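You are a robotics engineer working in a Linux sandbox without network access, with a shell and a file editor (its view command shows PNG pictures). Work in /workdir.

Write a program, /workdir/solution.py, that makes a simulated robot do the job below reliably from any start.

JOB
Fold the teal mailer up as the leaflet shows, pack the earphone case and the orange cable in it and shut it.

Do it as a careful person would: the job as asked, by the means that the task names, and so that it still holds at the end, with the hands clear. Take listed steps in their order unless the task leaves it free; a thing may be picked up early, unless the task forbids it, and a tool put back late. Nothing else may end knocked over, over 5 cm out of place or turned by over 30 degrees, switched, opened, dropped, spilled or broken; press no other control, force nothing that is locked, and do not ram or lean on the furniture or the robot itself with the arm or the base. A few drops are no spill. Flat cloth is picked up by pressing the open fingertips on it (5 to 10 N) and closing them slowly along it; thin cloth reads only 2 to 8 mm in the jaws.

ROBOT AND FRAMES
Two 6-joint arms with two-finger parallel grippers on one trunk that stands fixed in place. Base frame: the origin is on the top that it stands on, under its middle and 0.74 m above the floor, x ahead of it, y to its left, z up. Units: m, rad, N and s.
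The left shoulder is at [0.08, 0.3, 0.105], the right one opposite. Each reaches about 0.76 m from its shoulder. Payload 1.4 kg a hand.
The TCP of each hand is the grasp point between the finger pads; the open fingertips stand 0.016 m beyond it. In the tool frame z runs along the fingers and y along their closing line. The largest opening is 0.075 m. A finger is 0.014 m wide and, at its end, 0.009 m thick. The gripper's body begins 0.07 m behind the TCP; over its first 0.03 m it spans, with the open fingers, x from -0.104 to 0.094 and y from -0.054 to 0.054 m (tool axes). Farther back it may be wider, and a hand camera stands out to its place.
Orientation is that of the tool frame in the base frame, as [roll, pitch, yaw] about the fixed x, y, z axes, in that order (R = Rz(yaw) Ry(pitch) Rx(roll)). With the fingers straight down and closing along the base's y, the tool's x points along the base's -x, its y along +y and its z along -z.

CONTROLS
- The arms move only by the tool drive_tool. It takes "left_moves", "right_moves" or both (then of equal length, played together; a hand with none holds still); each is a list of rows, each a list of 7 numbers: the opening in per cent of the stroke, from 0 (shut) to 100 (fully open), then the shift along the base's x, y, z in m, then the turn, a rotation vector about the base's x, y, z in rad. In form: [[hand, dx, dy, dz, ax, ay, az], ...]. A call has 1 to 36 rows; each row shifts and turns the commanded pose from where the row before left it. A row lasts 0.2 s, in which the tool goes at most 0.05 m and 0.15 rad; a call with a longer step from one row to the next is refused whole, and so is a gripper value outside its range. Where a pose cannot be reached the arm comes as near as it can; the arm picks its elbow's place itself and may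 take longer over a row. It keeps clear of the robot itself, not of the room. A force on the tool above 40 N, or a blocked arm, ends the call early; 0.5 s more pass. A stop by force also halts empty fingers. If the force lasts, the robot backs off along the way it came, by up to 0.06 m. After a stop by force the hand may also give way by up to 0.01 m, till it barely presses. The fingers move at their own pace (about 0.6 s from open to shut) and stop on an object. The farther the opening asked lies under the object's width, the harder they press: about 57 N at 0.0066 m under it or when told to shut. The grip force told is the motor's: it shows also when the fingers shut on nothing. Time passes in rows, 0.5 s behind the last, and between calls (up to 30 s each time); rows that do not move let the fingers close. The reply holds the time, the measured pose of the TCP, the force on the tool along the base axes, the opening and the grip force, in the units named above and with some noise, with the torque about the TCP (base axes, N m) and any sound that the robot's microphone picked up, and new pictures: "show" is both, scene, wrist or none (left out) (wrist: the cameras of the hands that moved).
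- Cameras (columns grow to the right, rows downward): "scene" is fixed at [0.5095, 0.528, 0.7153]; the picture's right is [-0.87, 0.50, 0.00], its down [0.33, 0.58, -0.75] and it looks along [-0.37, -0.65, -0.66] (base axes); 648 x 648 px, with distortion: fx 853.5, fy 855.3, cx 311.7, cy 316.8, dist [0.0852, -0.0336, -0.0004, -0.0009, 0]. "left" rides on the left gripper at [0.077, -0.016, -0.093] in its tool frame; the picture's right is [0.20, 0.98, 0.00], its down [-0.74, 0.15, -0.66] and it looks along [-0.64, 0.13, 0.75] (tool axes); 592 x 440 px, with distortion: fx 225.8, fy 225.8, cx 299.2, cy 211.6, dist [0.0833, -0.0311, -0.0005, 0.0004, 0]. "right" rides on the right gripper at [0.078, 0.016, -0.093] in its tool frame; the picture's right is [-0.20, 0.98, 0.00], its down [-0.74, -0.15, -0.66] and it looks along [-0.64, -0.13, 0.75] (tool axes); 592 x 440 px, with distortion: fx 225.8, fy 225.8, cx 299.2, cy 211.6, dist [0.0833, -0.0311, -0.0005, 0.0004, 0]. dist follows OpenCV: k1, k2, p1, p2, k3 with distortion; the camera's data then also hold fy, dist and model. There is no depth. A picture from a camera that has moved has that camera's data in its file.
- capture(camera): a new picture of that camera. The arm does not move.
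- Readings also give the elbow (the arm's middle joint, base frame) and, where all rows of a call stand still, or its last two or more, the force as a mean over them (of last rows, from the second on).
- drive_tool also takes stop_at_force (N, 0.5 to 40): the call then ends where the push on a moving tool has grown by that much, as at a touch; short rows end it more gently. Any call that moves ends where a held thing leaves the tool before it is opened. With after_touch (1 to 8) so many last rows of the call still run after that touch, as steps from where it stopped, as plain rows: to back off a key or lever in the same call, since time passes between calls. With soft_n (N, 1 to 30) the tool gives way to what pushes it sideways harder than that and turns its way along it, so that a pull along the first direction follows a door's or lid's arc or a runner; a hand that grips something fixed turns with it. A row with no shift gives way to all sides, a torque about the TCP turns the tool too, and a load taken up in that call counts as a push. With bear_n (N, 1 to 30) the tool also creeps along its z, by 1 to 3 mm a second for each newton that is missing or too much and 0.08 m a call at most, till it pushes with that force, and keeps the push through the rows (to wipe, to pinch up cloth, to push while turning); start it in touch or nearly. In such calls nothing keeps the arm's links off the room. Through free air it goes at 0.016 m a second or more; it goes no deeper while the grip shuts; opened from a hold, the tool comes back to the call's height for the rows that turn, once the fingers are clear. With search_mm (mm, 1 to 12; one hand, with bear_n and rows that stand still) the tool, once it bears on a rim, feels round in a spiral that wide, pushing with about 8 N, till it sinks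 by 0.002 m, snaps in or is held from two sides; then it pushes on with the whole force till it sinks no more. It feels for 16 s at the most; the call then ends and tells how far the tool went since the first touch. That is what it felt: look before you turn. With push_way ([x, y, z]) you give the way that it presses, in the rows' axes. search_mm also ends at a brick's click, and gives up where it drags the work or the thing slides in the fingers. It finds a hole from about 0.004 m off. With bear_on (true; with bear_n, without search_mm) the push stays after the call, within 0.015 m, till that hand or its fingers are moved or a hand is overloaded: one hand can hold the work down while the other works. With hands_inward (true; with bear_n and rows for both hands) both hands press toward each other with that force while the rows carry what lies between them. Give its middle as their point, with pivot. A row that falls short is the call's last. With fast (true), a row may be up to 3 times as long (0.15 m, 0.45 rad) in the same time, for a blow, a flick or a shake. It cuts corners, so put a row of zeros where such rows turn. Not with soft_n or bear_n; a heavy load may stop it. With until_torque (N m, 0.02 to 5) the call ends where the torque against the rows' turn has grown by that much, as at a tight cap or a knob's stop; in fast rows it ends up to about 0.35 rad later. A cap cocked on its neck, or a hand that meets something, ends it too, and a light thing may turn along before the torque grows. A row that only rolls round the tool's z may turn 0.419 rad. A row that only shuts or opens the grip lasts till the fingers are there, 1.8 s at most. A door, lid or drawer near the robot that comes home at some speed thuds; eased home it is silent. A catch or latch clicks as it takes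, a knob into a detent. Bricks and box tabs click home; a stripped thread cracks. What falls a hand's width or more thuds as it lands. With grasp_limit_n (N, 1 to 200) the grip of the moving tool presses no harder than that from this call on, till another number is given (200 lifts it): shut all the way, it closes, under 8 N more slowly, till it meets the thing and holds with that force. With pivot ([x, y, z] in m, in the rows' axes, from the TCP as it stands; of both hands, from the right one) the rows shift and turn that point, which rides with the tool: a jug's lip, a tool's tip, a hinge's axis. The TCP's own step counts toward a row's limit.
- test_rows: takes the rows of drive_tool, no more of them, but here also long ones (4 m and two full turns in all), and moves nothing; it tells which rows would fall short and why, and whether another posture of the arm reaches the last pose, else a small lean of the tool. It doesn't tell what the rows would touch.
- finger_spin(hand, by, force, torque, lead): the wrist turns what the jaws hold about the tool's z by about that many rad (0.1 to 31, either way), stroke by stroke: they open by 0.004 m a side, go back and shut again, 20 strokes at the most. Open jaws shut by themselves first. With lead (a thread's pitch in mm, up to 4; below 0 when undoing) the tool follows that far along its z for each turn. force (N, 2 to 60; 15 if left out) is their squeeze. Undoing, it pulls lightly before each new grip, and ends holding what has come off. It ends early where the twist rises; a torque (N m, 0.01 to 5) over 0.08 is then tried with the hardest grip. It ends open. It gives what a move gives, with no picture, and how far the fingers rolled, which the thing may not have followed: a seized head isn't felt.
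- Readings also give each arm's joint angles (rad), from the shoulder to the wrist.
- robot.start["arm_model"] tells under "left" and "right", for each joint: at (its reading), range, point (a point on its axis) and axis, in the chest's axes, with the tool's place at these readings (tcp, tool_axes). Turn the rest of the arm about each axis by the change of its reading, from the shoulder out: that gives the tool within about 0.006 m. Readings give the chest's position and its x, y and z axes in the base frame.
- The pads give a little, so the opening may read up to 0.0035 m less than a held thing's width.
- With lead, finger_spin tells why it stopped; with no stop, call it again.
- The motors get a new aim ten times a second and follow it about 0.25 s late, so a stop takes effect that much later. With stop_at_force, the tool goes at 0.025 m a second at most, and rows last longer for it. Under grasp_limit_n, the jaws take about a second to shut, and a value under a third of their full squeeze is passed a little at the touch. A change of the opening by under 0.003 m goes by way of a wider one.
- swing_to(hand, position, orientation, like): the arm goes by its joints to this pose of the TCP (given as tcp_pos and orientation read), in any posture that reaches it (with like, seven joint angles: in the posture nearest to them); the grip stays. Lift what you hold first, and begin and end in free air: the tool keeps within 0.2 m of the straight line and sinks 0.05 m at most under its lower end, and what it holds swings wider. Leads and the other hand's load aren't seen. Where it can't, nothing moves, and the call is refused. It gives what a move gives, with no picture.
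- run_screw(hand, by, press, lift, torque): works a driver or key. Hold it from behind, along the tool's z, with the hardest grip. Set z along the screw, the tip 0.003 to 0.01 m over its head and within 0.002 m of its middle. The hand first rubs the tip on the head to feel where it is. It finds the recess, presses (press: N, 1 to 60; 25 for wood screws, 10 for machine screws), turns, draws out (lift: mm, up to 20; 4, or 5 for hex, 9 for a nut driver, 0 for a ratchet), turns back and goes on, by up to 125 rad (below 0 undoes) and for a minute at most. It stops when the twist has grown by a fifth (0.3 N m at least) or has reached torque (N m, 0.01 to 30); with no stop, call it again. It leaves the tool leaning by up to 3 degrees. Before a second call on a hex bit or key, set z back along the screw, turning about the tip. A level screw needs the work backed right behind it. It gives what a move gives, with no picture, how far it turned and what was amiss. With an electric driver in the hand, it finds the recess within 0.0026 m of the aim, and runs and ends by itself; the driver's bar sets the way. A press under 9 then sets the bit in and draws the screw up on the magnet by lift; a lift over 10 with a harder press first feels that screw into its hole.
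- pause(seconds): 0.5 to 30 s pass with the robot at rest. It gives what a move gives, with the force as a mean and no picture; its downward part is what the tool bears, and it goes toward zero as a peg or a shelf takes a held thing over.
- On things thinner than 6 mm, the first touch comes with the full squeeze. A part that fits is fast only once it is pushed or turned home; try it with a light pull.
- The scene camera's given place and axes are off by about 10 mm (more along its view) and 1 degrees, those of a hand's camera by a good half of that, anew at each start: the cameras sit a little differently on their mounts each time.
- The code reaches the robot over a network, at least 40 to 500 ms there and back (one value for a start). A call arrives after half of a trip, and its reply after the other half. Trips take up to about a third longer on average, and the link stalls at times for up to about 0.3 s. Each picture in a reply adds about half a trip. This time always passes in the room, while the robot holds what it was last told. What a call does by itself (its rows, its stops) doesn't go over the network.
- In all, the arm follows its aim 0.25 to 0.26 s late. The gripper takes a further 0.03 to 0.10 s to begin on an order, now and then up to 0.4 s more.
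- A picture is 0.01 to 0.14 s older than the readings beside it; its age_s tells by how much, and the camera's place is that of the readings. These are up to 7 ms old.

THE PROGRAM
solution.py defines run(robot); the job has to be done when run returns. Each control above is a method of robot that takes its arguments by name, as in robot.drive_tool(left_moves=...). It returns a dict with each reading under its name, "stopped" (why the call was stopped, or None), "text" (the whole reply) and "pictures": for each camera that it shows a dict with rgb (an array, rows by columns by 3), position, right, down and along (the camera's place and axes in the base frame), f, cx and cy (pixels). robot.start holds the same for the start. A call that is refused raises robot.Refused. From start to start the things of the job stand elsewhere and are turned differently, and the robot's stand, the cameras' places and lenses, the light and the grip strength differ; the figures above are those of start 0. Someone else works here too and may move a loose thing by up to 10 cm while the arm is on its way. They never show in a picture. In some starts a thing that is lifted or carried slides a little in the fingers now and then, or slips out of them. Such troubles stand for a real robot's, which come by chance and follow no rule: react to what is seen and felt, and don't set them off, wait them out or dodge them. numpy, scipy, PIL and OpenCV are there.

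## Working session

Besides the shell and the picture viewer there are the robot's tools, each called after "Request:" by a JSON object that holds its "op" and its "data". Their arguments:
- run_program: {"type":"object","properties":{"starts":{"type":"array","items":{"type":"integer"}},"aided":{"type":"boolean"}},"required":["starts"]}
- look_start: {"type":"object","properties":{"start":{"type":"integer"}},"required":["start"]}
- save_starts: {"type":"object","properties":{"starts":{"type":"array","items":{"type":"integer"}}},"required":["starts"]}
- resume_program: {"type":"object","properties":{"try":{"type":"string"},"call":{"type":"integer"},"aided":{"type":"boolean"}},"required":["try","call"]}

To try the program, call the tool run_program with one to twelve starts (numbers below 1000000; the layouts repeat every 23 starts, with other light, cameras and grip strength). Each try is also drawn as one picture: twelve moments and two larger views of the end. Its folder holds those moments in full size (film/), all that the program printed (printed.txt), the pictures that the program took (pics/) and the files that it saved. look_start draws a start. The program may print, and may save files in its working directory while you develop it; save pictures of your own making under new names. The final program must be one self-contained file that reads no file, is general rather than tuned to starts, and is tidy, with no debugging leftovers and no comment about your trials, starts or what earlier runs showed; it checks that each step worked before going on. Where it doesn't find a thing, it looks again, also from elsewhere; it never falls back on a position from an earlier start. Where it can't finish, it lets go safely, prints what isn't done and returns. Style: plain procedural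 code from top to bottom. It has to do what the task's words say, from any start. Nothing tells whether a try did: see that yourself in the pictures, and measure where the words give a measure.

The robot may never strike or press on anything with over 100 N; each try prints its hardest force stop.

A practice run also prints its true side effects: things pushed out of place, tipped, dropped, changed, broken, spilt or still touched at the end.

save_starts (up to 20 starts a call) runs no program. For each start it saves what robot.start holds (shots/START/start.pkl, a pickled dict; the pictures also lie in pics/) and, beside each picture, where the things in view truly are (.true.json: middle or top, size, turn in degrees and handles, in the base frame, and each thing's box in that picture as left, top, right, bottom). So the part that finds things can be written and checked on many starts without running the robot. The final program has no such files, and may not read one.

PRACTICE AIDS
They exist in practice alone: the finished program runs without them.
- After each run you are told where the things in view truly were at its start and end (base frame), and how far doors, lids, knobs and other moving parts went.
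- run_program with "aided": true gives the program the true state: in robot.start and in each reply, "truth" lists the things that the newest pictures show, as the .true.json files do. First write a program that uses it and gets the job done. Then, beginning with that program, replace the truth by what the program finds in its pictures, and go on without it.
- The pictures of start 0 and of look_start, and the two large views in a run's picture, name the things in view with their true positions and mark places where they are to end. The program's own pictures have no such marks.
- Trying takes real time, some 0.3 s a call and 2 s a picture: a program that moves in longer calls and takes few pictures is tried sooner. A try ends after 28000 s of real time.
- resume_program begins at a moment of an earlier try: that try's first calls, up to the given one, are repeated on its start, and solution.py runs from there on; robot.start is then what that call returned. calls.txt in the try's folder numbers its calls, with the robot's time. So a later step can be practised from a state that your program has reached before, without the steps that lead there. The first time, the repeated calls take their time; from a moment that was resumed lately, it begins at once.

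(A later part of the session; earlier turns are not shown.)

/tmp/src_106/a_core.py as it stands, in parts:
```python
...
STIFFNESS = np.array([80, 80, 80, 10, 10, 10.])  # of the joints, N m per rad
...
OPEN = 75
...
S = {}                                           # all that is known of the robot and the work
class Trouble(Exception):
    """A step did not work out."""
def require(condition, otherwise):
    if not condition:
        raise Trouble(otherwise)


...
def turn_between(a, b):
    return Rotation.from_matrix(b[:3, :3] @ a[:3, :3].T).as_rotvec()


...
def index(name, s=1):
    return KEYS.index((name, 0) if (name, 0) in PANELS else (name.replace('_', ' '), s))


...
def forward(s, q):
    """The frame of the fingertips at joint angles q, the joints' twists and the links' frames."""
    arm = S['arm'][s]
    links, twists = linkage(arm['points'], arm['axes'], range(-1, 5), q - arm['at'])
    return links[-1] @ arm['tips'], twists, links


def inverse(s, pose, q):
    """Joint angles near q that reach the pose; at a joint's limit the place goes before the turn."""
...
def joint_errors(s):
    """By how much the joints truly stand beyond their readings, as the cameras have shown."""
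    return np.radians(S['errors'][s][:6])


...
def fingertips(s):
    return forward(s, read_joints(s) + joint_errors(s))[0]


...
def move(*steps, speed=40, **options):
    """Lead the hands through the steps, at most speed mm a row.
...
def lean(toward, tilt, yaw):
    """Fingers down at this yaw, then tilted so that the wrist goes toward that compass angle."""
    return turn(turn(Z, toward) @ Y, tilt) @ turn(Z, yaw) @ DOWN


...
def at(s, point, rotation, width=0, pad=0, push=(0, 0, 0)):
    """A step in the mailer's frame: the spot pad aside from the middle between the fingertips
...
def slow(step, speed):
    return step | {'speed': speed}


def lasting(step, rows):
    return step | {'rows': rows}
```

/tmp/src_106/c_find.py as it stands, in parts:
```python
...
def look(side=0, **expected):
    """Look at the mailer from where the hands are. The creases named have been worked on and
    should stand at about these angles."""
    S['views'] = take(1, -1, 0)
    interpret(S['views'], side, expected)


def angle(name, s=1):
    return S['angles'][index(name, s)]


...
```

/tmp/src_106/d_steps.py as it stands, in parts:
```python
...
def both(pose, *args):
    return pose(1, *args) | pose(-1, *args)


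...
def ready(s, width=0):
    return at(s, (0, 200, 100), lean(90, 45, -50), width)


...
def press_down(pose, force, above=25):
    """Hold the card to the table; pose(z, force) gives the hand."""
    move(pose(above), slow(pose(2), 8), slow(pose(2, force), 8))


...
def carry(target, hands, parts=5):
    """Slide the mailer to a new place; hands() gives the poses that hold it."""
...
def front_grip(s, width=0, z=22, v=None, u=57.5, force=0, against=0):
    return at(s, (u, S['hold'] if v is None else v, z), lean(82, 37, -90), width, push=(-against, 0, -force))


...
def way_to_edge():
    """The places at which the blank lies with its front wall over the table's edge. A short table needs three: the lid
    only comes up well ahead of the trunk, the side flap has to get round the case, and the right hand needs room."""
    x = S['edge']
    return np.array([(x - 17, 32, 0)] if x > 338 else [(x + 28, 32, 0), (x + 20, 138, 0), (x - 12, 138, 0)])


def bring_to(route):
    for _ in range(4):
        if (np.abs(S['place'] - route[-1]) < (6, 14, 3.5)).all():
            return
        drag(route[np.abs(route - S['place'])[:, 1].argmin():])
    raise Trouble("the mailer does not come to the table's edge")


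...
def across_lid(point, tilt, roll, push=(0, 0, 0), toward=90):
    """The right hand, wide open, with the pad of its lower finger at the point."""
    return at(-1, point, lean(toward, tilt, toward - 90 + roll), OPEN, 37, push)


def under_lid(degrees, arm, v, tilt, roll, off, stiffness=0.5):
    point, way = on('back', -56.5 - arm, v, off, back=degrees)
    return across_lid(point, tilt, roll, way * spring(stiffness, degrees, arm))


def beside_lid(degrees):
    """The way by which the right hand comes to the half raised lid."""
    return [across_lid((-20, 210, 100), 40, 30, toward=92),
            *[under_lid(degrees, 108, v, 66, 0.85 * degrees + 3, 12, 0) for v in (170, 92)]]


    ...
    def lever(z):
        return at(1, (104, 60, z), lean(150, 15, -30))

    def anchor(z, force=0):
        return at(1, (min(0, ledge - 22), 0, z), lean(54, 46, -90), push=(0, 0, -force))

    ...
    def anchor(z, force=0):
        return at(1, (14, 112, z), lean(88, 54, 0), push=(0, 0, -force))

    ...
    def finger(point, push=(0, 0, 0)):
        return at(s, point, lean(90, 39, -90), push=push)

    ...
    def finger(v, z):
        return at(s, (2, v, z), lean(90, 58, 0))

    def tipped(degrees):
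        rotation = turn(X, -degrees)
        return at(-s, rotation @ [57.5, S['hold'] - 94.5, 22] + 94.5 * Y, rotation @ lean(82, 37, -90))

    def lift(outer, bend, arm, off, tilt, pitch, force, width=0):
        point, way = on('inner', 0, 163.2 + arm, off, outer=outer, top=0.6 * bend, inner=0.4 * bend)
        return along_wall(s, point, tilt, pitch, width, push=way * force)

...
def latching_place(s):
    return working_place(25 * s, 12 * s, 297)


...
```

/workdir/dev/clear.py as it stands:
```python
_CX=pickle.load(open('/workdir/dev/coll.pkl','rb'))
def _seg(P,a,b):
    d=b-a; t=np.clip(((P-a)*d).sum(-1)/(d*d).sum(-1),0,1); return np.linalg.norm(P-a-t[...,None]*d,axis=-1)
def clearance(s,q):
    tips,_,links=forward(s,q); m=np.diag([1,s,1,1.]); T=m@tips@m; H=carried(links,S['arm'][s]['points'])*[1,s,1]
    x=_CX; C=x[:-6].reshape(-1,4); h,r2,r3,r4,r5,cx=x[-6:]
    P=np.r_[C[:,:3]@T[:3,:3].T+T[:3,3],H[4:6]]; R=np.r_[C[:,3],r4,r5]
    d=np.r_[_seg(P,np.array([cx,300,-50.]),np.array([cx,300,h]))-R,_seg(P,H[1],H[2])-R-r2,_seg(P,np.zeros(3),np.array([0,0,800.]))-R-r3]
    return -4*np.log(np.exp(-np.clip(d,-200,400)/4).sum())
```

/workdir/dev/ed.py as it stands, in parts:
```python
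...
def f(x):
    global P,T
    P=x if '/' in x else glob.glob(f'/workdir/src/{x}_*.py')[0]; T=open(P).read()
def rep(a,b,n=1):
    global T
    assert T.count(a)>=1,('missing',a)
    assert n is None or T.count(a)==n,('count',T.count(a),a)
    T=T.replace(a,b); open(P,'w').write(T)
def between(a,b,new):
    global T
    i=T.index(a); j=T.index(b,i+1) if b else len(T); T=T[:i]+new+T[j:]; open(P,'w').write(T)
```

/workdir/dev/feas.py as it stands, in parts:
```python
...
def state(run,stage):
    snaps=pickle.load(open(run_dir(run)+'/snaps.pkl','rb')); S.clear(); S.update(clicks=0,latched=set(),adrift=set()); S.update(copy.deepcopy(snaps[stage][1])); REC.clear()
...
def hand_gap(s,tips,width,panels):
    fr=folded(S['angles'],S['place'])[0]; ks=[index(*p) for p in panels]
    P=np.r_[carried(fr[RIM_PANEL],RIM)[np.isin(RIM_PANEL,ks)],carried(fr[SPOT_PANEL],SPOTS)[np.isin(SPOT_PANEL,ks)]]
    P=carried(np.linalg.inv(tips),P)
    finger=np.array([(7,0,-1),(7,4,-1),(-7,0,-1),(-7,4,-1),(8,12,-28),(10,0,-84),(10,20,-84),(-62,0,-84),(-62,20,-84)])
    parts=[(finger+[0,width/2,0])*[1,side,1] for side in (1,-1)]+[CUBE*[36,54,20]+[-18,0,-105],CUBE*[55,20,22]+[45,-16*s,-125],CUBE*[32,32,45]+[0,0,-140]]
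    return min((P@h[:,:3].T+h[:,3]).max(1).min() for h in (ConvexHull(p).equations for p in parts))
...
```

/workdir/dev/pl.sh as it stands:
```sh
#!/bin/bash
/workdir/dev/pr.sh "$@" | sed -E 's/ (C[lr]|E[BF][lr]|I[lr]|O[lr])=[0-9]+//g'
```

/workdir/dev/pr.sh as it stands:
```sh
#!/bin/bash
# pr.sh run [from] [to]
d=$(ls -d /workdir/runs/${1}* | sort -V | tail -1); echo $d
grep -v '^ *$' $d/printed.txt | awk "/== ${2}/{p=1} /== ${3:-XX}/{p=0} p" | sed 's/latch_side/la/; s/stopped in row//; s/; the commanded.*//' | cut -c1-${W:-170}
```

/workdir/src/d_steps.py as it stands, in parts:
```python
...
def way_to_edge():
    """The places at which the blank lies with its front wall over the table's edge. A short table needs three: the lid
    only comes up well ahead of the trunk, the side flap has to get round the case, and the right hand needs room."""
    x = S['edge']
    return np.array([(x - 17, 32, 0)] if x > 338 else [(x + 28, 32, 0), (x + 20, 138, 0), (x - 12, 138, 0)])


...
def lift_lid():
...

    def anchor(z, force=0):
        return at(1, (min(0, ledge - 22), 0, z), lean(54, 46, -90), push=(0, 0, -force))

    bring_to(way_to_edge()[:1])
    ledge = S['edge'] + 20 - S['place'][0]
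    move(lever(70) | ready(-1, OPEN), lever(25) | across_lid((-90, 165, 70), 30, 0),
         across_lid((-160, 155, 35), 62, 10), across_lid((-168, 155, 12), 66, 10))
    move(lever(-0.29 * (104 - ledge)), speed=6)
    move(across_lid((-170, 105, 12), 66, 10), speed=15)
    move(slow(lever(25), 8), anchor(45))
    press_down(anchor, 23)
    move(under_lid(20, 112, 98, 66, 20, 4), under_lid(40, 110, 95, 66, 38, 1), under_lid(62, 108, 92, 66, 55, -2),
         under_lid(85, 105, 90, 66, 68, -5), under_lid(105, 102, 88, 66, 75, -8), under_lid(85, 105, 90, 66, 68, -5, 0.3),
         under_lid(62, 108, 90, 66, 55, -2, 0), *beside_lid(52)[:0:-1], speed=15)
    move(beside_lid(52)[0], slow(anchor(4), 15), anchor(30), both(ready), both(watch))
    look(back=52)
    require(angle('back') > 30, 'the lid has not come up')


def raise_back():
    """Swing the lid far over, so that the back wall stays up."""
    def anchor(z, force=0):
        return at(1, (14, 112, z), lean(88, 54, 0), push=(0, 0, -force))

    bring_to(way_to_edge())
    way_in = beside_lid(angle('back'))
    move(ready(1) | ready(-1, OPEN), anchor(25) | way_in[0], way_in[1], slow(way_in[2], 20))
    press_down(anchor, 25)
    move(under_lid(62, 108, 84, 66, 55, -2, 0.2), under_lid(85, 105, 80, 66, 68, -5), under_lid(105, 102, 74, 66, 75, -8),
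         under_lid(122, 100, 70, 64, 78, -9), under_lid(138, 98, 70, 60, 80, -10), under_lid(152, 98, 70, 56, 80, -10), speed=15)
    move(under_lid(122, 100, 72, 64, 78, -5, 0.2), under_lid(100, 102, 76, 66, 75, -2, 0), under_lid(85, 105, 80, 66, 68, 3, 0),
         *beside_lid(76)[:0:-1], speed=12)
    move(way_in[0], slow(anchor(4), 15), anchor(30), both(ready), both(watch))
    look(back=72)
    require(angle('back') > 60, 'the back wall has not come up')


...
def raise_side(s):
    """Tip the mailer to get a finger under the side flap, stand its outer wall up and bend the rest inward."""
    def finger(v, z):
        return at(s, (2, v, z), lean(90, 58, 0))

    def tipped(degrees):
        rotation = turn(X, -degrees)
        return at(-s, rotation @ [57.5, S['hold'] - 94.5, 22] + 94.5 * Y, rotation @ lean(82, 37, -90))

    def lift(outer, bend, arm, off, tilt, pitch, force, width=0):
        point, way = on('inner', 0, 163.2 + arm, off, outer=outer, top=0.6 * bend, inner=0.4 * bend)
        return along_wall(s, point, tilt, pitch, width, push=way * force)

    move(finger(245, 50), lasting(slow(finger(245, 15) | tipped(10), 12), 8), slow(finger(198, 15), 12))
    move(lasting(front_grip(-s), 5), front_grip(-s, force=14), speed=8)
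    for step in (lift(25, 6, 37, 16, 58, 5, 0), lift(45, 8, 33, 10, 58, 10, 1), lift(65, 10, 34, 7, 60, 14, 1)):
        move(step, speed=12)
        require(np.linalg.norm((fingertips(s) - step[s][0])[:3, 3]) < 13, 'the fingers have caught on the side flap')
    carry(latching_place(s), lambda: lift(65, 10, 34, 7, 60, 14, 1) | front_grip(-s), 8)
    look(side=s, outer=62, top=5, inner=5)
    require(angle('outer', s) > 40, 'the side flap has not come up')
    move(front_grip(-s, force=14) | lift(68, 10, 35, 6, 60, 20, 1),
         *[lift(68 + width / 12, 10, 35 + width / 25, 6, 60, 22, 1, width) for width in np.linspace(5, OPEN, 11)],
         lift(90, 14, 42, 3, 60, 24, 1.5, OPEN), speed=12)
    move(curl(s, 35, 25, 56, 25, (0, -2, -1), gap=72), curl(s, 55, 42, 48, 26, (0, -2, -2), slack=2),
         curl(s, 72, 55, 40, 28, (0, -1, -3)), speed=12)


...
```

```bash
cd /workdir; cat > /tmp/an.py <<'E'
exec(open('/workdir/dev/feas.py').read())
state('106_start155','lift')
S['place']=np.array([348.,32,0])
for u in (-29,-40,-44,-48):
  for toward,tilt,yaw in ((54,46,-90),(45,46,-90),(35,40,-90),(54,46,-60),(30,35,-90),(20,30,-90)):
    out=[]
    g=at(1,(u,0,2),lean(toward,tilt,yaw),push=(0,0,-23))
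    q=S['posture'][1]
    for _ in range(3): q=inverse(1,g[1][0],q)
    tips,tw,_=forward(1,q); F=g[1][2]; tq=tw@np.r_[F,np.cross(tips[:3,3],F)]/1000
    for B in (62,85,105,112):
        S['angles'][:]=0; S['angles'][index('back')]=B
        out.append(int(hand_gap(1,tips,0,[('back',0),('lid',0),('tuck',0),('wing',1),('back ear',1)])))
    print(u,toward,tilt,yaw,out,'err',np.linalg.norm(tips[:3,3]-g[1][0][:3,3]).round(1),np.degrees(np.linalg.norm(turn_between(tips,g[1][0]))).round(),'clear',int(clearance(1,q+tq/STIFFNESS-joint_errors(1))),np.degrees(q).round(),np.degrees(tq/STIFFNESS).round())
E
python3 /tmp/an.py; W=190 dev/pl.sh 104_start109 lift front | grep -v REACH | head -30
```

```text
-29 54 46 -90 [23, 14, -5, -16] err 0.0 0.0 clear 194 [ 30.  34.  91.  61.  44. -63.] [ 0.  6.  3. -6. 14. -2.]
-29 45 46 -90 [22, 19, 1, -9] err 0.0 0.0 clear 190 [ 30.  42.  80.  73.  46. -65.] [  0.   6.   3. -10.  13.  -3.]
-29 35 40 -90 [22, 22, 1, -9] err 0.0 0.0 clear 180 [ 34.  46.  71.  80.  53. -62.] [  0.   6.   3. -12.  10.  -3.]
-29 54 46 -60 [16, 6, -10, -18] err 0.0 0.0 clear 167 [ 28.  39.  86.  63.  45. -35.] [ 0.  6.  3. -9. 15. -4.]
-29 30 35 -90 [22, 22, -1, -13] err 0.0 0.0 clear 176 [ 36.  46.  69.  81.  58. -59.] [  0.   6.   3. -12.   8.  -3.]
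-29 20 30 -90 [23, 21, -5, -17] err 0.0 0.0 clear 166 [ 39.  49.  64.  84.  65. -55.] [  0.   6.   2. -13.   6.  -3.]
-40 54 46 -90 [13, 9, -13, -19] err 0.0 0.0 clear 190 [ 31.  32.  95.  59.  44. -62.] [ 0.  5.  3. -6. 14. -2.]
-40 45 46 -90 [13, 13, -6, -16] err 0.0 0.0 clear 191 [ 31.  39.  84.  70.  46. -64.] [  0.   5.   3. -10.  13.  -3.]
-40 35 40 -90 [13, 13, -6, -16] err 0.0 0.0 clear 183 [ 35.  44.  75.  77.  53. -61.] [  0.   6.   3. -12.  10.  -3.]
-40 54 46 -60 [8, 0, -18, -18] err 0.0 0.0 clear 163 [ 29.  37.  90.  60.  44. -34.] [ 0.  5.  3. -8. 15. -4.]
-40 30 35 -90 [13, 13, -10, -16] err 0.0 0.0 clear 179 [ 37.  44.  73.  78.  58. -58.] [  0.   6.   3. -12.   8.  -3.]
-40 20 30 -90 [13, 12, -13, -15] err 0.0 0.0 clear 169 [ 40.  46.  68.  82.  64. -54.] [  0.   6.   2. -13.   6.  -3.]
-44 54 46 -90 [9, 5, -17, -18] err 0.0 0.0 clear 189 [ 31.  31.  96.  58.  44. -61.] [ 0.  5.  3. -6. 14. -2.]
-44 45 46 -90 [9, 9, -9, -17] err 0.0 0.0 clear 192 [ 32.  39.  85.  70.  46. -64.] [  0.   5.   3. -10.  13.  -3.]
-44 35 40 -90 [9, 9, -9, -18] err 0.0 0.0 clear 184 [ 35.  43.  77.  77.  53. -61.] [  0.   5.   3. -12.  10.  -3.]
-44 54 46 -60 [5, -2, -19, -19] err 0.0 0.0 clear 162 [ 29.  36.  91.  59.  44. -34.] [ 0.  5.  3. -8. 15. -4.]
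-44 30 35 -90 [9, 9, -13, -16] err 0.0 0.0 clear 179 [ 37.  43.  75.  77.  58. -57.] [  0.   6.   3. -12.   8.  -3.]
-44 20 30 -90 [9, 9, -16, -15] err 0.0 0.0 clear 170 [ 40.  45.  70.  81.  64. -54.] [  0.   6.   2. -13.   6.  -3.]
-48 54 46 -90 [5, 2, -19, -17] err 0.0 0.0 clear 187 [ 31.  31.  97.  57.  44. -61.] [ 0.  5.  3. -5. 14. -2.]
-48 45 46 -90 [5, 5, -12, -17] err 0.0 0.0 clear 192 [ 32.  38.  87.  69.  46. -64.] [  0.   5.   3. -10.  13.  -3.]
-48 35 40 -90 [5, 5, -12, -19] err 0.0 0.0 clear 185 [ 35.  42.  78.  76.  53. -60.] [  0.   5.   3. -12.  10.  -3.]
-48 54 46 -60 [3, -5, -16, -17] err 0.0 0.0 clear 160 [ 30.  35.  93.  59.  44. -33.] [ 0.  5.  3. -8. 15. -4.]
-48 30 35 -90 [5, 5, -15, -18] err 0.0 0.0 clear 180 [ 38.  42.  76.  77.  58. -57.] [  0.   5.   3. -12.   8.  -3.]
-48 20 30 -90 [5, 6, -15, -17] err 0.0 0.0 clear 171 [ 40.  44.  71.  80.  64. -53.] [  0.   6.   2. -13.   6.  -3.]
/workdir/runs/104_start109
== lift 79 t109
[80] drag:16 l(83,167,72) e(-1,-1,2) w0 r(84,-167,72) e(0,1,2) w0 | 334,20,3  
[84] LOOK drag:17 334,20,3  || off 1,0,0  [0.94]
[85] drag:20 l(82,168,-9) e(0,0,3) w0 r(82,-167,-8) e(-1,0,4) w0 | 334,20,3  
[86] drag:22 l(80,148,-11) e(-4,14,1) w0 r(82,-146,-11) e(-2,-15,1) w0 | 333,19,3  
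[87] carry:6 l(79,148,-12) e(-5,13,0) w0 r(83,-146,-11) e(-2,-17,1) w0 | 352,30,0  EFr=-2
[88] drag:26 l(84,174,67) e(1,2,-3) w0 r(83,-170,65) e(-1,-2,-5) w0 | 353,31,0  
[92] LOOK drag:27 353,31,0 EFr=-2 || off 0,0,1  [0.93]
[93] lift_lid:10 l(104,62,29) e(0,1,4) w0 r(-159,-142,46) e(1,0,1) w75 | 353,31,0  
[94] lift_lid:12 l(104,62,-27) e(2,1,5) w0 | 355,30,0 tilt15 
[95] lift_lid:13 r(-164,-92,47) e(0,-1,1) w75 | 355,30,0 tilt15 
[96] lift_lid:14 l(-31,0,47) e(1,1,2) w0 | 355,30,0 tilt10 
[97] press_down:2 l(-30,1,3) e(2,2,1) w0 | 355,30,0  B=7 L=3 Wr=10
[98] lift_lid:16 r(-116,-157,100) e(-1,1,-1) w75 | 358,31,2  B=38 L=1
[99] lift_lid:19 l(21,172,123) e(0,0,-2) w75 r(13,-173,126) e(0,-1,1) w75 | 358,30,2  
[103] LOOK lift_lid:20 358,30,2 B=37 Wr=9 || off 0,0,0  [0.96]
== back 103 t160
[104] drag:16 l(81,166,72) e(0,-1,2) w0 r(83,-168,71) e(0,0,1) w0 | 358,30,2  
[108] LOOK drag:17 358,30,2 B=37 Wr=9 || off 0,0,0  [0.94]
[109] drag:20 l(81,167,-8) e(0,-2,4) w0 r(83,-167,-9) e(1,0,3) w0 | 358,30,2  
[110] drag:22 l(81,148,-11) e(-1,14,1) w0 r(83,-146,-11) e(0,-16,1) w0 | 357,29,2  
[111] carry:6 l(81,147,-10) e(-2,14,2) w0 r(84,-146,-14) e(0,-16,-2) w0 | 352,31,0 tilt1 EFr=-5
[112] carry:6 l(82,148,-14) e(-3,11,-2) w0 r(81,-146,-10) e(0,-19,2) w0 | 345,132,1 tilt1 B=36 EFl=-3 EFr=-1
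[113] carry:6 l(80,148,-13) e(0,13,-1) w0 r(81,-145,-15) e(1,-17,-3) w0 | 314,134,0 tilt1 EFr=-8
[114] drag:26 l(74,176,67) e(-2,1,-3) w0 r(84,-167,69) e(1,-2,-1) w0 | 315,134,-1  EFl=-1 EFr=-1
[118] LOOK drag:27 315,134,-1 B=36 Wr=9 || off -1,0,1  [0.94]
[119] raise_back:7 l(12,115,27) e(0,2,2) w0 r(-132,-82,82) e(-1,-2,0) w75 | 315,134,-1  
[120] press_down:2 l(12,117,-1) e(-1,4,-3) w0 f25 | 315,134,-1  
[121] raise_back:9 r(50,-77,49) e(-9,-8,3) w75 | 322,133,3  B=142 EBl=-9 EBr=-8 L=14 Wr=54
```

```bash
cd /workdir; python3 - <<'E'
exec(open('dev/ed.py').read())
f('d')
rep("""    return np.array([(x - 17, 32, 0)] if x > 338 else [(x + 28, 32, 0), (x + 20, 138, 0), (x - 12, 138, 0)])""",
    """    return np.array([(x - 17, 32, 0)] if x > 338 else [(349, 32, 0), (343, 138, 0), (x - 12, 138, 0)])""")
between("""    def anchor(z, force=0):
        return at(1, (min(0, ledge - 22)""","def raise_back",'''    def anchor(z, force=0):
        return at(1, (-46 if overhangs else 0, 0, z), lean(46 if overhangs else 54, 46, -90), push=(0, 0, -force))

    bring_to(way_to_edge()[:1])
    ledge = S['edge'] + 20 - S['place'][0]
    overhangs = len(way_to_edge()) > 1  # then the blank is held close to the back crease, which leaves the lid less room
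    rest = 44 if overhangs else 52
    move(lever(70) | ready(-1, OPEN), lever(25) | across_lid((-90, 165, 70), 30, 0),
         across_lid((-160, 155, 35), 62, 10), across_lid((-168, 155, 12), 66, 10))
    move(lever(-0.29 * (104 - ledge)), speed=6)
    move(across_lid((-170, 105, 12), 66, 10), speed=15)
    move(slow(lever(25), 8), anchor(45))
    press_down(anchor, 23)
    farther = [] if overhangs else [under_lid(105, 102, 88, 66, 75, -8), under_lid(85, 105, 90, 66, 68, -5, 0.3)]
    move(under_lid(20, 112, 98, 66, 20, 4), under_lid(40, 110, 95, 66, 38, 1), under_lid(62, 108, 92, 66, 55, -2),
         under_lid(85, 105, 90, 66, 68, -5), *farther, under_lid(62, 108, 90, 66, 55, -2, 0), *beside_lid(rest)[:0:-1], speed=15)
    move(beside_lid(rest)[0], slow(anchor(4), 15), anchor(30), both(ready), both(watch))
    look(back=rest)
    require(angle('back') > 30, 'the lid has not come up')


''')
rep("""    move(finger(245, 50), lasting(slow(finger(245, 15) | tipped(10), 12), 8), slow(finger(198, 15), 12))
    move(lasting(front_grip(-s), 5), front_grip(-s, force=14), speed=8)
    for step in (lift(25, 6, 37, 16, 58, 5, 0), lift(45, 8, 33, 10, 58, 10, 1), lift(65, 10, 34, 7, 60, 14, 1)):
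        move(step, speed=12)
        require(np.linalg.norm((fingertips(s) - step[s][0])[:3, 3]) < 13, 'the fingers have caught on the side flap')
    carry(latching_place(s), lambda: lift(65, 10, 34, 7, 60, 14, 1) | front_grip(-s), 8)
""","""    move(finger(245, 50), lasting(slow(finger(245, 15) | tipped(10), 12), 8), slow(finger(204, 15), 12))
    move(lasting(front_grip(-s), 5), front_grip(-s, force=14), speed=8)
    for step in (lift(25, 6, 41, 16, 58, 5, 0), lift(45, 8, 37, 10, 58, 10, 1), lift(65, 10, 35, 7, 60, 14, 1)):
        move(step, speed=12)
        if np.linalg.norm((fingertips(s) - step[s][0])[:3, 3]) > 13:
            move(finger(175, 30), finger(184, 9), finger(250, 9), finger(250, 50), speed=8)  # out from under the rim
            raise Trouble('the fingers have caught on the side flap')
    carry(latching_place(s), lambda: lift(65, 10, 35, 7, 60, 14, 1) | front_grip(-s), 8)
""")
E
cat src/b_vision.py src/c_find.py
```

```text
# ---------------------------------------------------------------- pictures

def sample_blank():
    """A map of the flat blank (2 cells a mm), points along the panels' rims and points on them."""
    chart = np.full((840, 940), -1, np.int8)
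    rim = []
    for k, (_, _, _, outline) in enumerate(PANELS.values()):
        corners = np.array(outline, float)
        cv2.fillPoly(chart, [np.round(16 * (corners[:, ::-1] + [235, 295])).astype(np.int32)], k, shift=3)
        sense = np.sign(cv2.contourArea(corners.astype(np.float32), True))
        for a, b in zip(corners, np.roll(corners, -1, 0)):
            length = np.linalg.norm(b - a)
            count = max(1, int(length / 4))
            outward = sense * np.array([b[1] - a[1], a[0] - b[0]]) / length
            rim += [(k, *(a + (b - a) * (i + 0.5) / count), 0, *outward, 0) for i in range(count)]
    cells = np.mgrid[10:840:28, 8:940:28].reshape(2, -1).T
    cells = cells[chart[tuple(cells.T)] >= 0]
    rim = np.array(rim)
    return (chart, rim[:, 0].astype(int), rim[:, 1:4], rim[:, 4:],
            chart[tuple(cells.T)], np.c_[cells / 2 - [295, 235], np.full(len(cells), CARD / 2)])


CHART, RIM_PANEL, RIM, RIM_OUTWARD, SPOT_PANEL, SPOTS = sample_blank()
CUT = CHART[tuple(np.round(2 * ((RIM + 2 * RIM_OUTWARD)[:, :2] + [295, 235])).astype(int).T)] < 0
FOLLOWS = np.eye(len(KEYS), dtype=bool)          # [a, b]: panel a moves with the crease of b
for _child, _parent in enumerate(PARENTS[1:], 1):
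    FOLLOWS[_child] |= FOLLOWS[_parent]
CORNERS = np.array([(*corner, CARD / 2) for panel in PANELS.values() for corner in panel[3]])
CORNER_PANEL = np.repeat(range(len(KEYS)), [len(panel[3]) for panel in PANELS.values()])
CUBE = np.array([(x, y, z) for x in (-1, 1) for y in (-1, 1) for z in (-1, 1)])


def make_view(s, picture):
    """A picture without its distortion, with colour maps and the readings that go with it."""
    lens = np.array([[picture['f'], 0, picture['cx']], [0, picture.get('fy', picture['f']), picture['cy']], [0, 0, 1]])
    rgb = cv2.undistort(picture['rgb'], lens, np.array(picture.get('dist', np.zeros(5)), float))
    red, green, blue = cv2.split(cv2.GaussianBlur(rgb.astype(np.float32), (0, 0), 0.7) + 6)
    axes = Rotation.from_matrix(np.c_[picture['right'], picture['down'], picture['along']]).as_matrix()
    view = dict(side=s, lens=lens, camera=frame(axes, 1000 * np.array(picture['position'])), rgb=(red, green, blue),
                teal=np.log(green / red) - 2 * np.maximum(0, np.log(blue / green) - 0.15),
                joints={h: read_joints(h) for h in (1, -1)}, widths={h: read_width(h) for h in (1, -1)})
    view['hidden'] = robot_mask(view) | cv2.dilate(np.uint8(rgb.max(2) == 0), np.ones((7, 7)))
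    return view


def take(*sides):
    """New views from these cameras, once the arms have come to rest."""
    wait(0.5)
    return [make_view(s, S['robot'].capture(camera=NAME[s])['pictures'][NAME[s]]) for s in sides]


def camera(view, errors=None, slack=0):
    """The camera's true frame, and how it moves with each joint's error and with those of its mount."""
    s = view['side']
    errors = S['errors'][s] if errors is None else errors
    pose = view['camera'] @ frame(Rotation.from_rotvec(np.radians(errors[9:])).as_matrix(), errors[6:9])
    twists = np.zeros((6, 6))
    if s:
        tips, twists, _ = forward(s, view['joints'][s] + np.radians(errors[:6] + slack))
        pose = tips @ np.linalg.inv(forward(s, view['joints'][s])[0]) @ pose
    axes = pose[:3, :3].T
    return pose, np.r_[np.radians(twists), np.c_[axes, 0 * axes], np.radians(np.c_[np.cross(pose[:3, 3], axes), axes])]


def project(view, pose, points):
    """The pixels of points, and their depths."""
    seen = (points - pose[:3, 3]) @ pose[:3, :3] @ view['lens'].T
    return seen[..., :2] / np.maximum(seen[..., 2:], 1), seen[..., 2]


def pick(image, pixels, outside=0):
    """The image's values at these pixels."""
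    if not pixels.size:
        return np.zeros(pixels.shape[:-1])
    flat = np.clip(pixels, -9, 9999).reshape(-1, pixels.shape[-2], 2).astype(np.float32)
    values = cv2.remap(image, flat, None, cv2.INTER_LINEAR, borderMode=cv2.BORDER_CONSTANT, borderValue=outside)
    return values.reshape(pixels.shape[:-1])


def robot_mask(view):
    """Where the robot itself may stand in the picture."""
    finger = np.array([(7, 0, -1), (7, 4, -1), (-7, 0, -1), (-7, 4, -1), (8, 12, -28),
                       (10, 0, -84), (10, 20, -84), (-62, 0, -84), (-62, 20, -84)])
    solids = [CUBE * [42, 42, 40] + [0, 0, 40], CUBE * [20, 20, 400] + [0, 0, 400]]
    for s in (1, -1):
        tips, _, links = forward(s, view['joints'][s] + joint_errors(s))
        parts = [(finger + [0, view['widths'][s] / 2, 0]) * [1, side, 1] for side in (1, -1)]
        parts.append(CUBE * [36, 54, 20] + [-18, 0, -105])
        if s != view['side']:
            parts += [CUBE * [55, 20, 22] + [45, -16 * s, -125], CUBE * [32, 32, 45] + [0, 0, -140]]
            hubs = carried(links, S['arm'][s]['points'])
            solids += [np.r_[a + 30 * CUBE, b + 30 * CUBE] for a, b in zip(hubs, hubs[1:])]
        solids += [carried(tips, part) for part in parts]
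    mask, pose = np.zeros(view['teal'].shape, np.uint8), camera(view)[0]
    for solid in solids:
        pixels, depths = project(view, pose, solid)
        if (depths > 10).sum() > 2:
            cv2.fillConvexPoly(mask, cv2.convexHull(pixels[depths > 10].astype(np.int32)), 1)
    return cv2.dilate(mask, np.ones((11, 11)))


def first_hit(frames, eye, points):
    """How far along the way from the eye to each point the mailer is first met (1 is at the point)."""
    eyes = np.einsum('kji,kj->ki', frames[:, :3, :3], eye - frames[:, :3, 3])
    ways = (points - eye) @ frames[:, :3, :3]
    shares = (CARD * (eyes[:, 2:] > CARD / 2) - eyes[:, 2:]) / (ways[..., 2] + 1e-9)
    cells = 2 * (eyes[:, None, :2] + shares[..., None] * ways[..., :2] + [295, 235])
    cells = np.clip(np.round(cells), 0, np.array(CHART.shape) - 1).astype(int)
    met = (CHART[cells[..., 0], cells[..., 1]] == np.arange(len(frames))[:, None]) & (shares > 0)
    return np.where(met, shares, np.inf).min(0)


def visible_rim(view, pose, frames):
    """The rim points in sight: panel, place, pixel, the picture's outward direction there,
    pixels a mm along the rim, and whether no card lies behind."""
    eye, parts = pose[:3, 3], frames[RIM_PANEL]
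    upper = np.einsum('kj,kj->k', frames[:, :3, 2], eye - frames[:, :3, 3]) > CARD / 2
    points = carried(parts, RIM + np.outer(upper[RIM_PANEL], CARD * Z))
    outward = np.einsum('nij,nj->ni', parts[:, :3, :3], RIM_OUTWARD)
    along = np.cross(parts[:, :3, 2], outward)
    pixels, depths = project(view, pose, points)
    across = (project(view, pose, points + along)[0] - pixels)[:, ::-1] * [1, -1]
    scale = np.linalg.norm(across, axis=1) + 1e-9
    spread = ((project(view, pose, points + outward)[0] - pixels) * across).sum(1) / scale
    i = np.flatnonzero((depths > 25) & (np.abs(spread) > 0.08) & (pick(view['hidden'], pixels, 1) == 0))
    hits = first_hit(frames, eye, points[i] - outward[i])
    i = i[(hits > 0.99) & np.isfinite(hits)]
    aside = np.cross(points[i] - eye, along[i])
    aside *= (np.sign((aside * outward[i]).sum(1)) / np.linalg.norm(aside, axis=1))[:, None]
    free = np.isinf(first_hit(frames, eye, points[i] + aside * np.maximum(2, 3 * depths[i, None] / view['lens'][0, 0])))
    return RIM_PANEL[i], points[i], pixels[i], across[i] * (np.sign(spread) / scale)[i, None], scale[i], free


def find_edges(view, pixels, across, reach):
    """How many pixels beyond each rim point the teal ends, and whether it does within reach."""
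    offsets = np.arange(-reach - 3, reach + 4.)
    lines = pixels[:, None] + offsets[:, None] * across[:, None]
    teal = pick(view['teal'], lines) > 0.4
    level = pick(view['rgb'][1] - view['rgb'][0], lines)
    fall = level[:, :-2] - level[:, 2:]
    ends = teal[:, :-6] & ~teal[:, 6:] & (pick(view['hidden'], lines, 1)[:, 3:-3] == 0)
    score = ends * np.clip(fall[:, 2:-2] / np.maximum(level[:, :-6] + 8, 8), 0, 1) * (1 - np.abs(offsets[3:-3]) / (2 * reach))
    best, n = score.argmax(1), np.arange(len(pixels))
    before, peak, after = fall[n, best + 1], fall[n, best + 2], fall[n, best + 3]
    fine = np.clip((before - after) / np.minimum(2 * (before - 2 * peak + after), -1e-3), -1, 1)
    return offsets[best + 3] + fine, score[n, best] > 0.1


def fit(views, doubt, reaches=(18, 12, 8, 5, 4, 4), learn=False):
    """Bring the mailer's place and creases to where the views show them; doubt is by how many
    degrees each crease may be off. With learn, the errors of joints and mounts are kept too.
    Returns the share of the mailer's outline that is found where it should be."""
    n, sides = 3 + len(KEYS), list(NAME)
    prior = np.r_[S['place'], S['angles'], *S['errors'].values(), np.zeros(6 * len(views))]
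    weights = np.diag(np.r_[30, 30, 10, np.maximum(doubt, 0.01), np.ones(36), np.full(6 * len(views), 0.2)] ** -2.)
    weights[n:n + 36, n:n + 36] = S['certainty']
    x = prior.copy()
    for reach in reaches:
        frames, hinges = folded(x[3:n], x[:3])
        whole = np.array([[1, 0, 0, 0, 0, 0], [0, 1, 0, 0, 0, 0], np.radians([x[1], -x[0], 0, 0, 0, 1])])
        slopes, misses, trusts, expected = [], [], [], 1e-9
        for k, view in enumerate(views):
            own, play = n + 12 * sides.index(view['side']), n + 36 + 6 * k
            pose, twists = camera(view, x[own:own + 12], x[play:play + 6])
            panel, points, pixels, across, scale, free = visible_rim(view, pose, frames)
            miss, found = find_edges(view, pixels, across, reach)
            pull = np.stack([((project(view, pose, points + 0.1 * e)[0] - pixels) * across).sum(1) / 0.1 for e in (X, Y, Z)], 1)
            wrench = np.c_[pull, np.cross(points, pull)]
            slope = np.zeros((len(points), len(x)))
            slope[:, :3] = wrench @ whole.T
            slope[:, 3:n] = np.radians(wrench @ hinges.T) * FOLLOWS[panel]
            slope[:, own:own + 12] = -wrench @ twists.T
            slope[:, play:play + 6] = slope[:, own:own + 6]
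            trust, used = np.minimum(1, scale / 1.5), found & free
            slopes.append(slope[used]), misses.append(miss[used]), trusts.append(trust[used])
            expected += trust[free].sum()
        slope, miss, trust = np.concatenate(slopes), np.concatenate(misses), np.concatenate(trusts)
        change, spread = np.zeros(len(x)), max(reach / 5, 0.8)
        for _ in range(6):
            weight = trust / (1 + ((miss - slope @ change) / spread) ** 2) / (2 * spread) ** 2
            certainty = slope.T @ (slope * weight[:, None]) + weights
            change = np.linalg.solve(certainty, slope.T @ (weight * miss) + weights @ (prior - x))
        x += change
    S.update(place=x[:3], angles=x[3:n])
    if learn:
        S['errors'] = dict(zip(sides, x[n:n + 36].reshape(3, 12)))
        S['certainty'] = np.linalg.inv(np.linalg.inv(certainty)[n:n + 36, n:n + 36])
    return trust[np.abs(miss - slope @ change) < 1.5].sum() / expected


def evidence(view):
    """1 where the picture is teal, 0 where the robot may hide the mailer, -1 elsewhere."""
    return cv2.GaussianBlur(np.where(view['teal'] > 0.4, 1, view['hidden'] - 1.).astype(np.float32), (0, 0), 3)


def silhouette(view, pose, frames):
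    """The mailer's shape in the picture, at a quarter of its size."""
    shape = np.zeros(np.array(view['teal'].shape) // 4, np.uint8)
    seen = (carried(frames[CORNER_PANEL], CORNERS) - pose[:3, 3]) @ pose[:3, :3] @ view['lens'].T
    for corners in np.split(seen, np.flatnonzero(np.diff(CORNER_PANEL)) + 1):
        if corners[:, 2].min() < 15:
            shares = np.linspace(0, 1, 12)[:, None]
            corners = (corners[:, None] + shares * (np.roll(corners, -1, 0) - corners)[:, None]).reshape(-1, 3)
            corners = corners[corners[:, 2] >= 15]
        if len(corners) > 2:
            cv2.fillPoly(shape, [(4 * (corners[:, :2] / corners[:, 2:] - 1.5)).astype(np.int32)], 1, shift=4)
    return shape


def cut_edge(view, pose, frames, panel, lines):
    """How well the panel's cut edge lies on the thin pale lines of the picture."""
    own, eye = CUT & (RIM_PANEL == panel), pose[:3, 3]
    points = carried(frames[panel], RIM[own] + CARD / 2 * Z)
    outward, sight = RIM_OUTWARD[own] @ frames[panel, :3, :3].T, eye - points
    pixels, depths = project(view, pose, points)
    facing = (outward * sight).sum(1) > 0.25 * np.linalg.norm(sight, axis=1)
    return pick(lines, pixels[facing & (depths > 25) & (first_hit(frames, eye, points + outward) > 0.98)]).sum()


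def pale_lines(view):
    """Up to 1 on thin pale lines within the teal, a little below 0 on plain teal."""
    closed = cv2.morphologyEx(view['teal'], cv2.MORPH_CLOSE, np.ones((7, 7)))
    lines = cv2.dilate(np.clip((closed - view['teal']) / 0.25, 0, 1), np.ones((3, 3)))
    return cv2.GaussianBlur(((lines - 0.3) * (closed > 0.4) * (view['hidden'] == 0)).astype(np.float32), (0, 0), 1)


def match(views, starts, doubt):
    """From each start (place and creases), climb to where the mailer's shape covers the teal
    best, and keep the best; then try all angles of the doubtful flaps. Returns the share of
    the teal that this explains."""
    maps = [cv2.resize(evidence(view), None, fx=0.25, fy=0.25, interpolation=cv2.INTER_AREA) for view in views]
    maps = [teal / max(teal[teal > 0].sum(), 600) for teal in maps]
    poses = [camera(view)[0] for view in views]
    spread = np.r_[20, 20, 8, doubt]
    loose = np.flatnonzero(spread > 4)

    def worth(x):
        frames = folded(x[3:], x[:3])[0]
        covered = sum((teal * silhouette(view, pose, frames)).sum() for view, pose, teal in zip(views, poses, maps))
        return covered - 0.006 * np.log1p(((x - starts[0])[loose] / spread[loose]) ** 2).sum()

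    ends = []
    for x in starts:
        best = worth(x)
        for size in (1.6, 0.8, 0.8, 0.4, 0.4, 0.2):
            for k in loose:
                for step in np.outer([1, -1], size * spread[k] * np.eye(len(x))[k]):
                    while (gain := worth(x + step) - best) > 0:
                        x, best = x + step, best + gain
        ends.append((best, x))
    x = max(ends, key=lambda end: end[0])[1]
    lines = [pale_lines(view) for view in views]
    for flap in set(loose[3:] - 3) - set(PARENTS) - {index('inner', 1), index('inner', -1)}:
        trials = [np.where(np.arange(len(x)) == 3 + flap, degrees, x) for degrees in range(-84, 174, 4)]
        x = max(trials, key=lambda x: worth(x) + 0.003 * sum(
            cut_edge(view, pose, folded(x[3:], x[:3])[0], flap, line) for view, pose, line in zip(views, poses, lines)))
    S.update(place=x[:3], angles=x[3:])
    return worth(x) / (sum(teal[teal > 0].sum() for teal in maps) + 1e-9)


def search(views, centre, spans, steps):
    """Put the mailer at that place of a grid where it covers the most teal."""
    spots = carried(folded(S['angles'])[0][SPOT_PANEL], SPOTS)
    xs, ys, yaws = (c + np.arange(-span, span + 1, step) for c, span, step in zip(centre, spans, steps))
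    shifts = np.array([(x, y, 0) for x in xs for y in ys])
    scores = np.zeros((len(yaws), len(shifts)))
    for view in views:
        pose, teal = camera(view)[0], evidence(view)
        for i, yaw in enumerate(yaws):
            scores[i] += pick(teal, project(view, pose, shifts[:, None] + spots @ turn(Z, yaw).T)[0]).sum(1)
    i, j = np.unravel_index(scores.argmax(), scores.shape)
    S['place'] = np.array([*shifts[j, :2], yaws[i]], float)


def judge(views, starts, doubt):
    """Fit the mailer to the views; returns how well they agree with it then, up to 1."""
    covered = match(views, starts, doubt)
    return min(covered, fit(views, doubt, (12, 8, 5, 4, 4)))


def survey(views):
    """Seek the mailer all round its last place, with every crease in doubt that is not latched."""
    doubt = np.array([1. if s in S['latched'] and name != 'wing' else 15 for name, s in KEYS])
    doubt[0] = 0
    last = np.r_[S['place'], S['angles']]
    search(views, S['place'], (110, 110, 30), (10, 10, 6))
    require(judge(views, [last, np.r_[S['place'], S['angles']]], doubt) > 0.45, 'the mailer is not seen lying as it should')


def interpret(views, side, expected):
    before = np.r_[S['place'], S['angles']]
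    doubt = np.array([15. if name == 'wing' else 3 for name, _ in KEYS])
    doubt[0] = 0
    for name, degrees in expected.items():
        for s in [side] if side else [1, -1]:
            S['angles'][index(name, s)], doubt[index(name, s)] = degrees, 15
    if expected.get('tuck', 0) > 105:  # if it has slipped out of the jaws, it has sprung far back
        doubt[index('tuck')] = 50
    after = np.r_[S['place'], S['angles']]
    if judge(views, [after, (before + after) / 2, before] if expected else [after], doubt) < 0.62:
        S.update(place=after[:3], angles=after[3:])
        survey(views)


def look(side=0, **expected):
    """Look at the mailer from where the hands are. The creases named have been worked on and
    should stand at about these angles."""
    S['views'] = take(1, -1, 0)
    interpret(S['views'], side, expected)


def angle(name, s=1):
    return S['angles'][index(name, s)]


# ---------------------------------------------------------------- the table and the loose things

TABLE = np.moveaxis(np.mgrid[-60:480:2., -700:600:2.], 0, -1)
SIZES = {'earphone case': (62, 46, 20), 'orange cable': (102, 29, 19)}


def from_above(view, image, z, outside=0):
    """The image as a map of the level plane at height z."""
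    pixels, depths = project(view, camera(view)[0], np.dstack([TABLE, np.full(TABLE.shape[:2], z)]))
    return np.where(depths > 20, pick(image.astype(np.float32), pixels, outside), outside)


def table_edge(views, axis):
    """The x (axis 0) or y (axis 1) at which the table's pale top meets the wooden strip along its
    front or its left side; inf if that is not in sight."""
    def mapped(view, image):
        return np.moveaxis(from_above(view, image & (view['hidden'] == 0), 0), axis, 0) > 0.5

    cells, places = np.moveaxis(TABLE, axis, 0)[6:-6, :, [axis, 1 - axis]], []
    for view in views:
        red, green, _ = view['rgb']
        strip, top = mapped(view, red > 1.55 * green), mapped(view, (np.abs(np.log(red / green)) < 0.25) & (green > 70))
        meets = top[:-12] & top[3:-9] & ~strip[5:-7] & strip[6:-6] & strip[9:-3] & (np.abs(cells[..., 1]) < 340)
        places += [place - [1, 30] for place in cells[meets] if place[0] > 220]
    if len(places) < 30:
        return np.inf
    out, along = np.transpose(places)
    lines = [(np.median(out - slope * along), slope) for slope in np.arange(-0.08, 0.081, 0.005)]
    return min(lines, key=lambda line: np.minimum(np.abs(out - line[0] - line[1] * along), 8).mean() + 5 * abs(line[1]))[0]


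def spot(thing, views):
    """(x, y, yaw, share in sight) of the thing in the view that shows most of it, or None."""
    length, width, height = SIZES[thing]
    best = None
    for view in views:
        red, green, blue = view['rgb']
        warm, yellow = np.log(red / green), np.log(green / blue)
        top = TABLE[..., 0] < S['edge']
        if thing == 'earphone case':
            coloured = (yellow < -0.22) & (warm > 0.02) & (warm - yellow > 0.42)
        else:
            coloured = (warm > 0.33) & (yellow > 0.45) & (yellow > 0.7 * warm)
            top &= TABLE[..., 1] < S['left edge'] - 15  # the wooden strip has nearly the cable's colour
        layers = [cv2.morphologyEx(np.uint8(from_above(view, coloured, z) > 0.5), cv2.MORPH_CLOSE, np.ones((6, 6)))
                  for z in (0.3 * height, 0.75 * height)]
        count, labels = cv2.connectedComponents(cv2.morphologyEx(layers[0] & layers[1] & top, cv2.MORPH_OPEN, np.ones((3, 3))))
        for label in range(1, count):
            cells = TABLE[labels == label]
            (x, y), (a, b), yaw = cv2.minAreaRect(cells.astype(np.float32))
            a, b, yaw = (a, b, yaw) if a > b else (b, a, yaw + 90)
            share = 4 * len(cells) / (length * width)
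            slant = np.hypot(*(view['camera'][:2, 3] - (x, y))) / view['camera'][2, 3]
            worth = min(share, 0.7) - 0.1 * (view['side'] == 0) - slant / 25
            if share > 0.1 and a < 1.4 * length and b < width + 22 and slant < 2.5 and (not best or worth > best[0]):
                best = worth, np.array([x, y, yaw, share])
```

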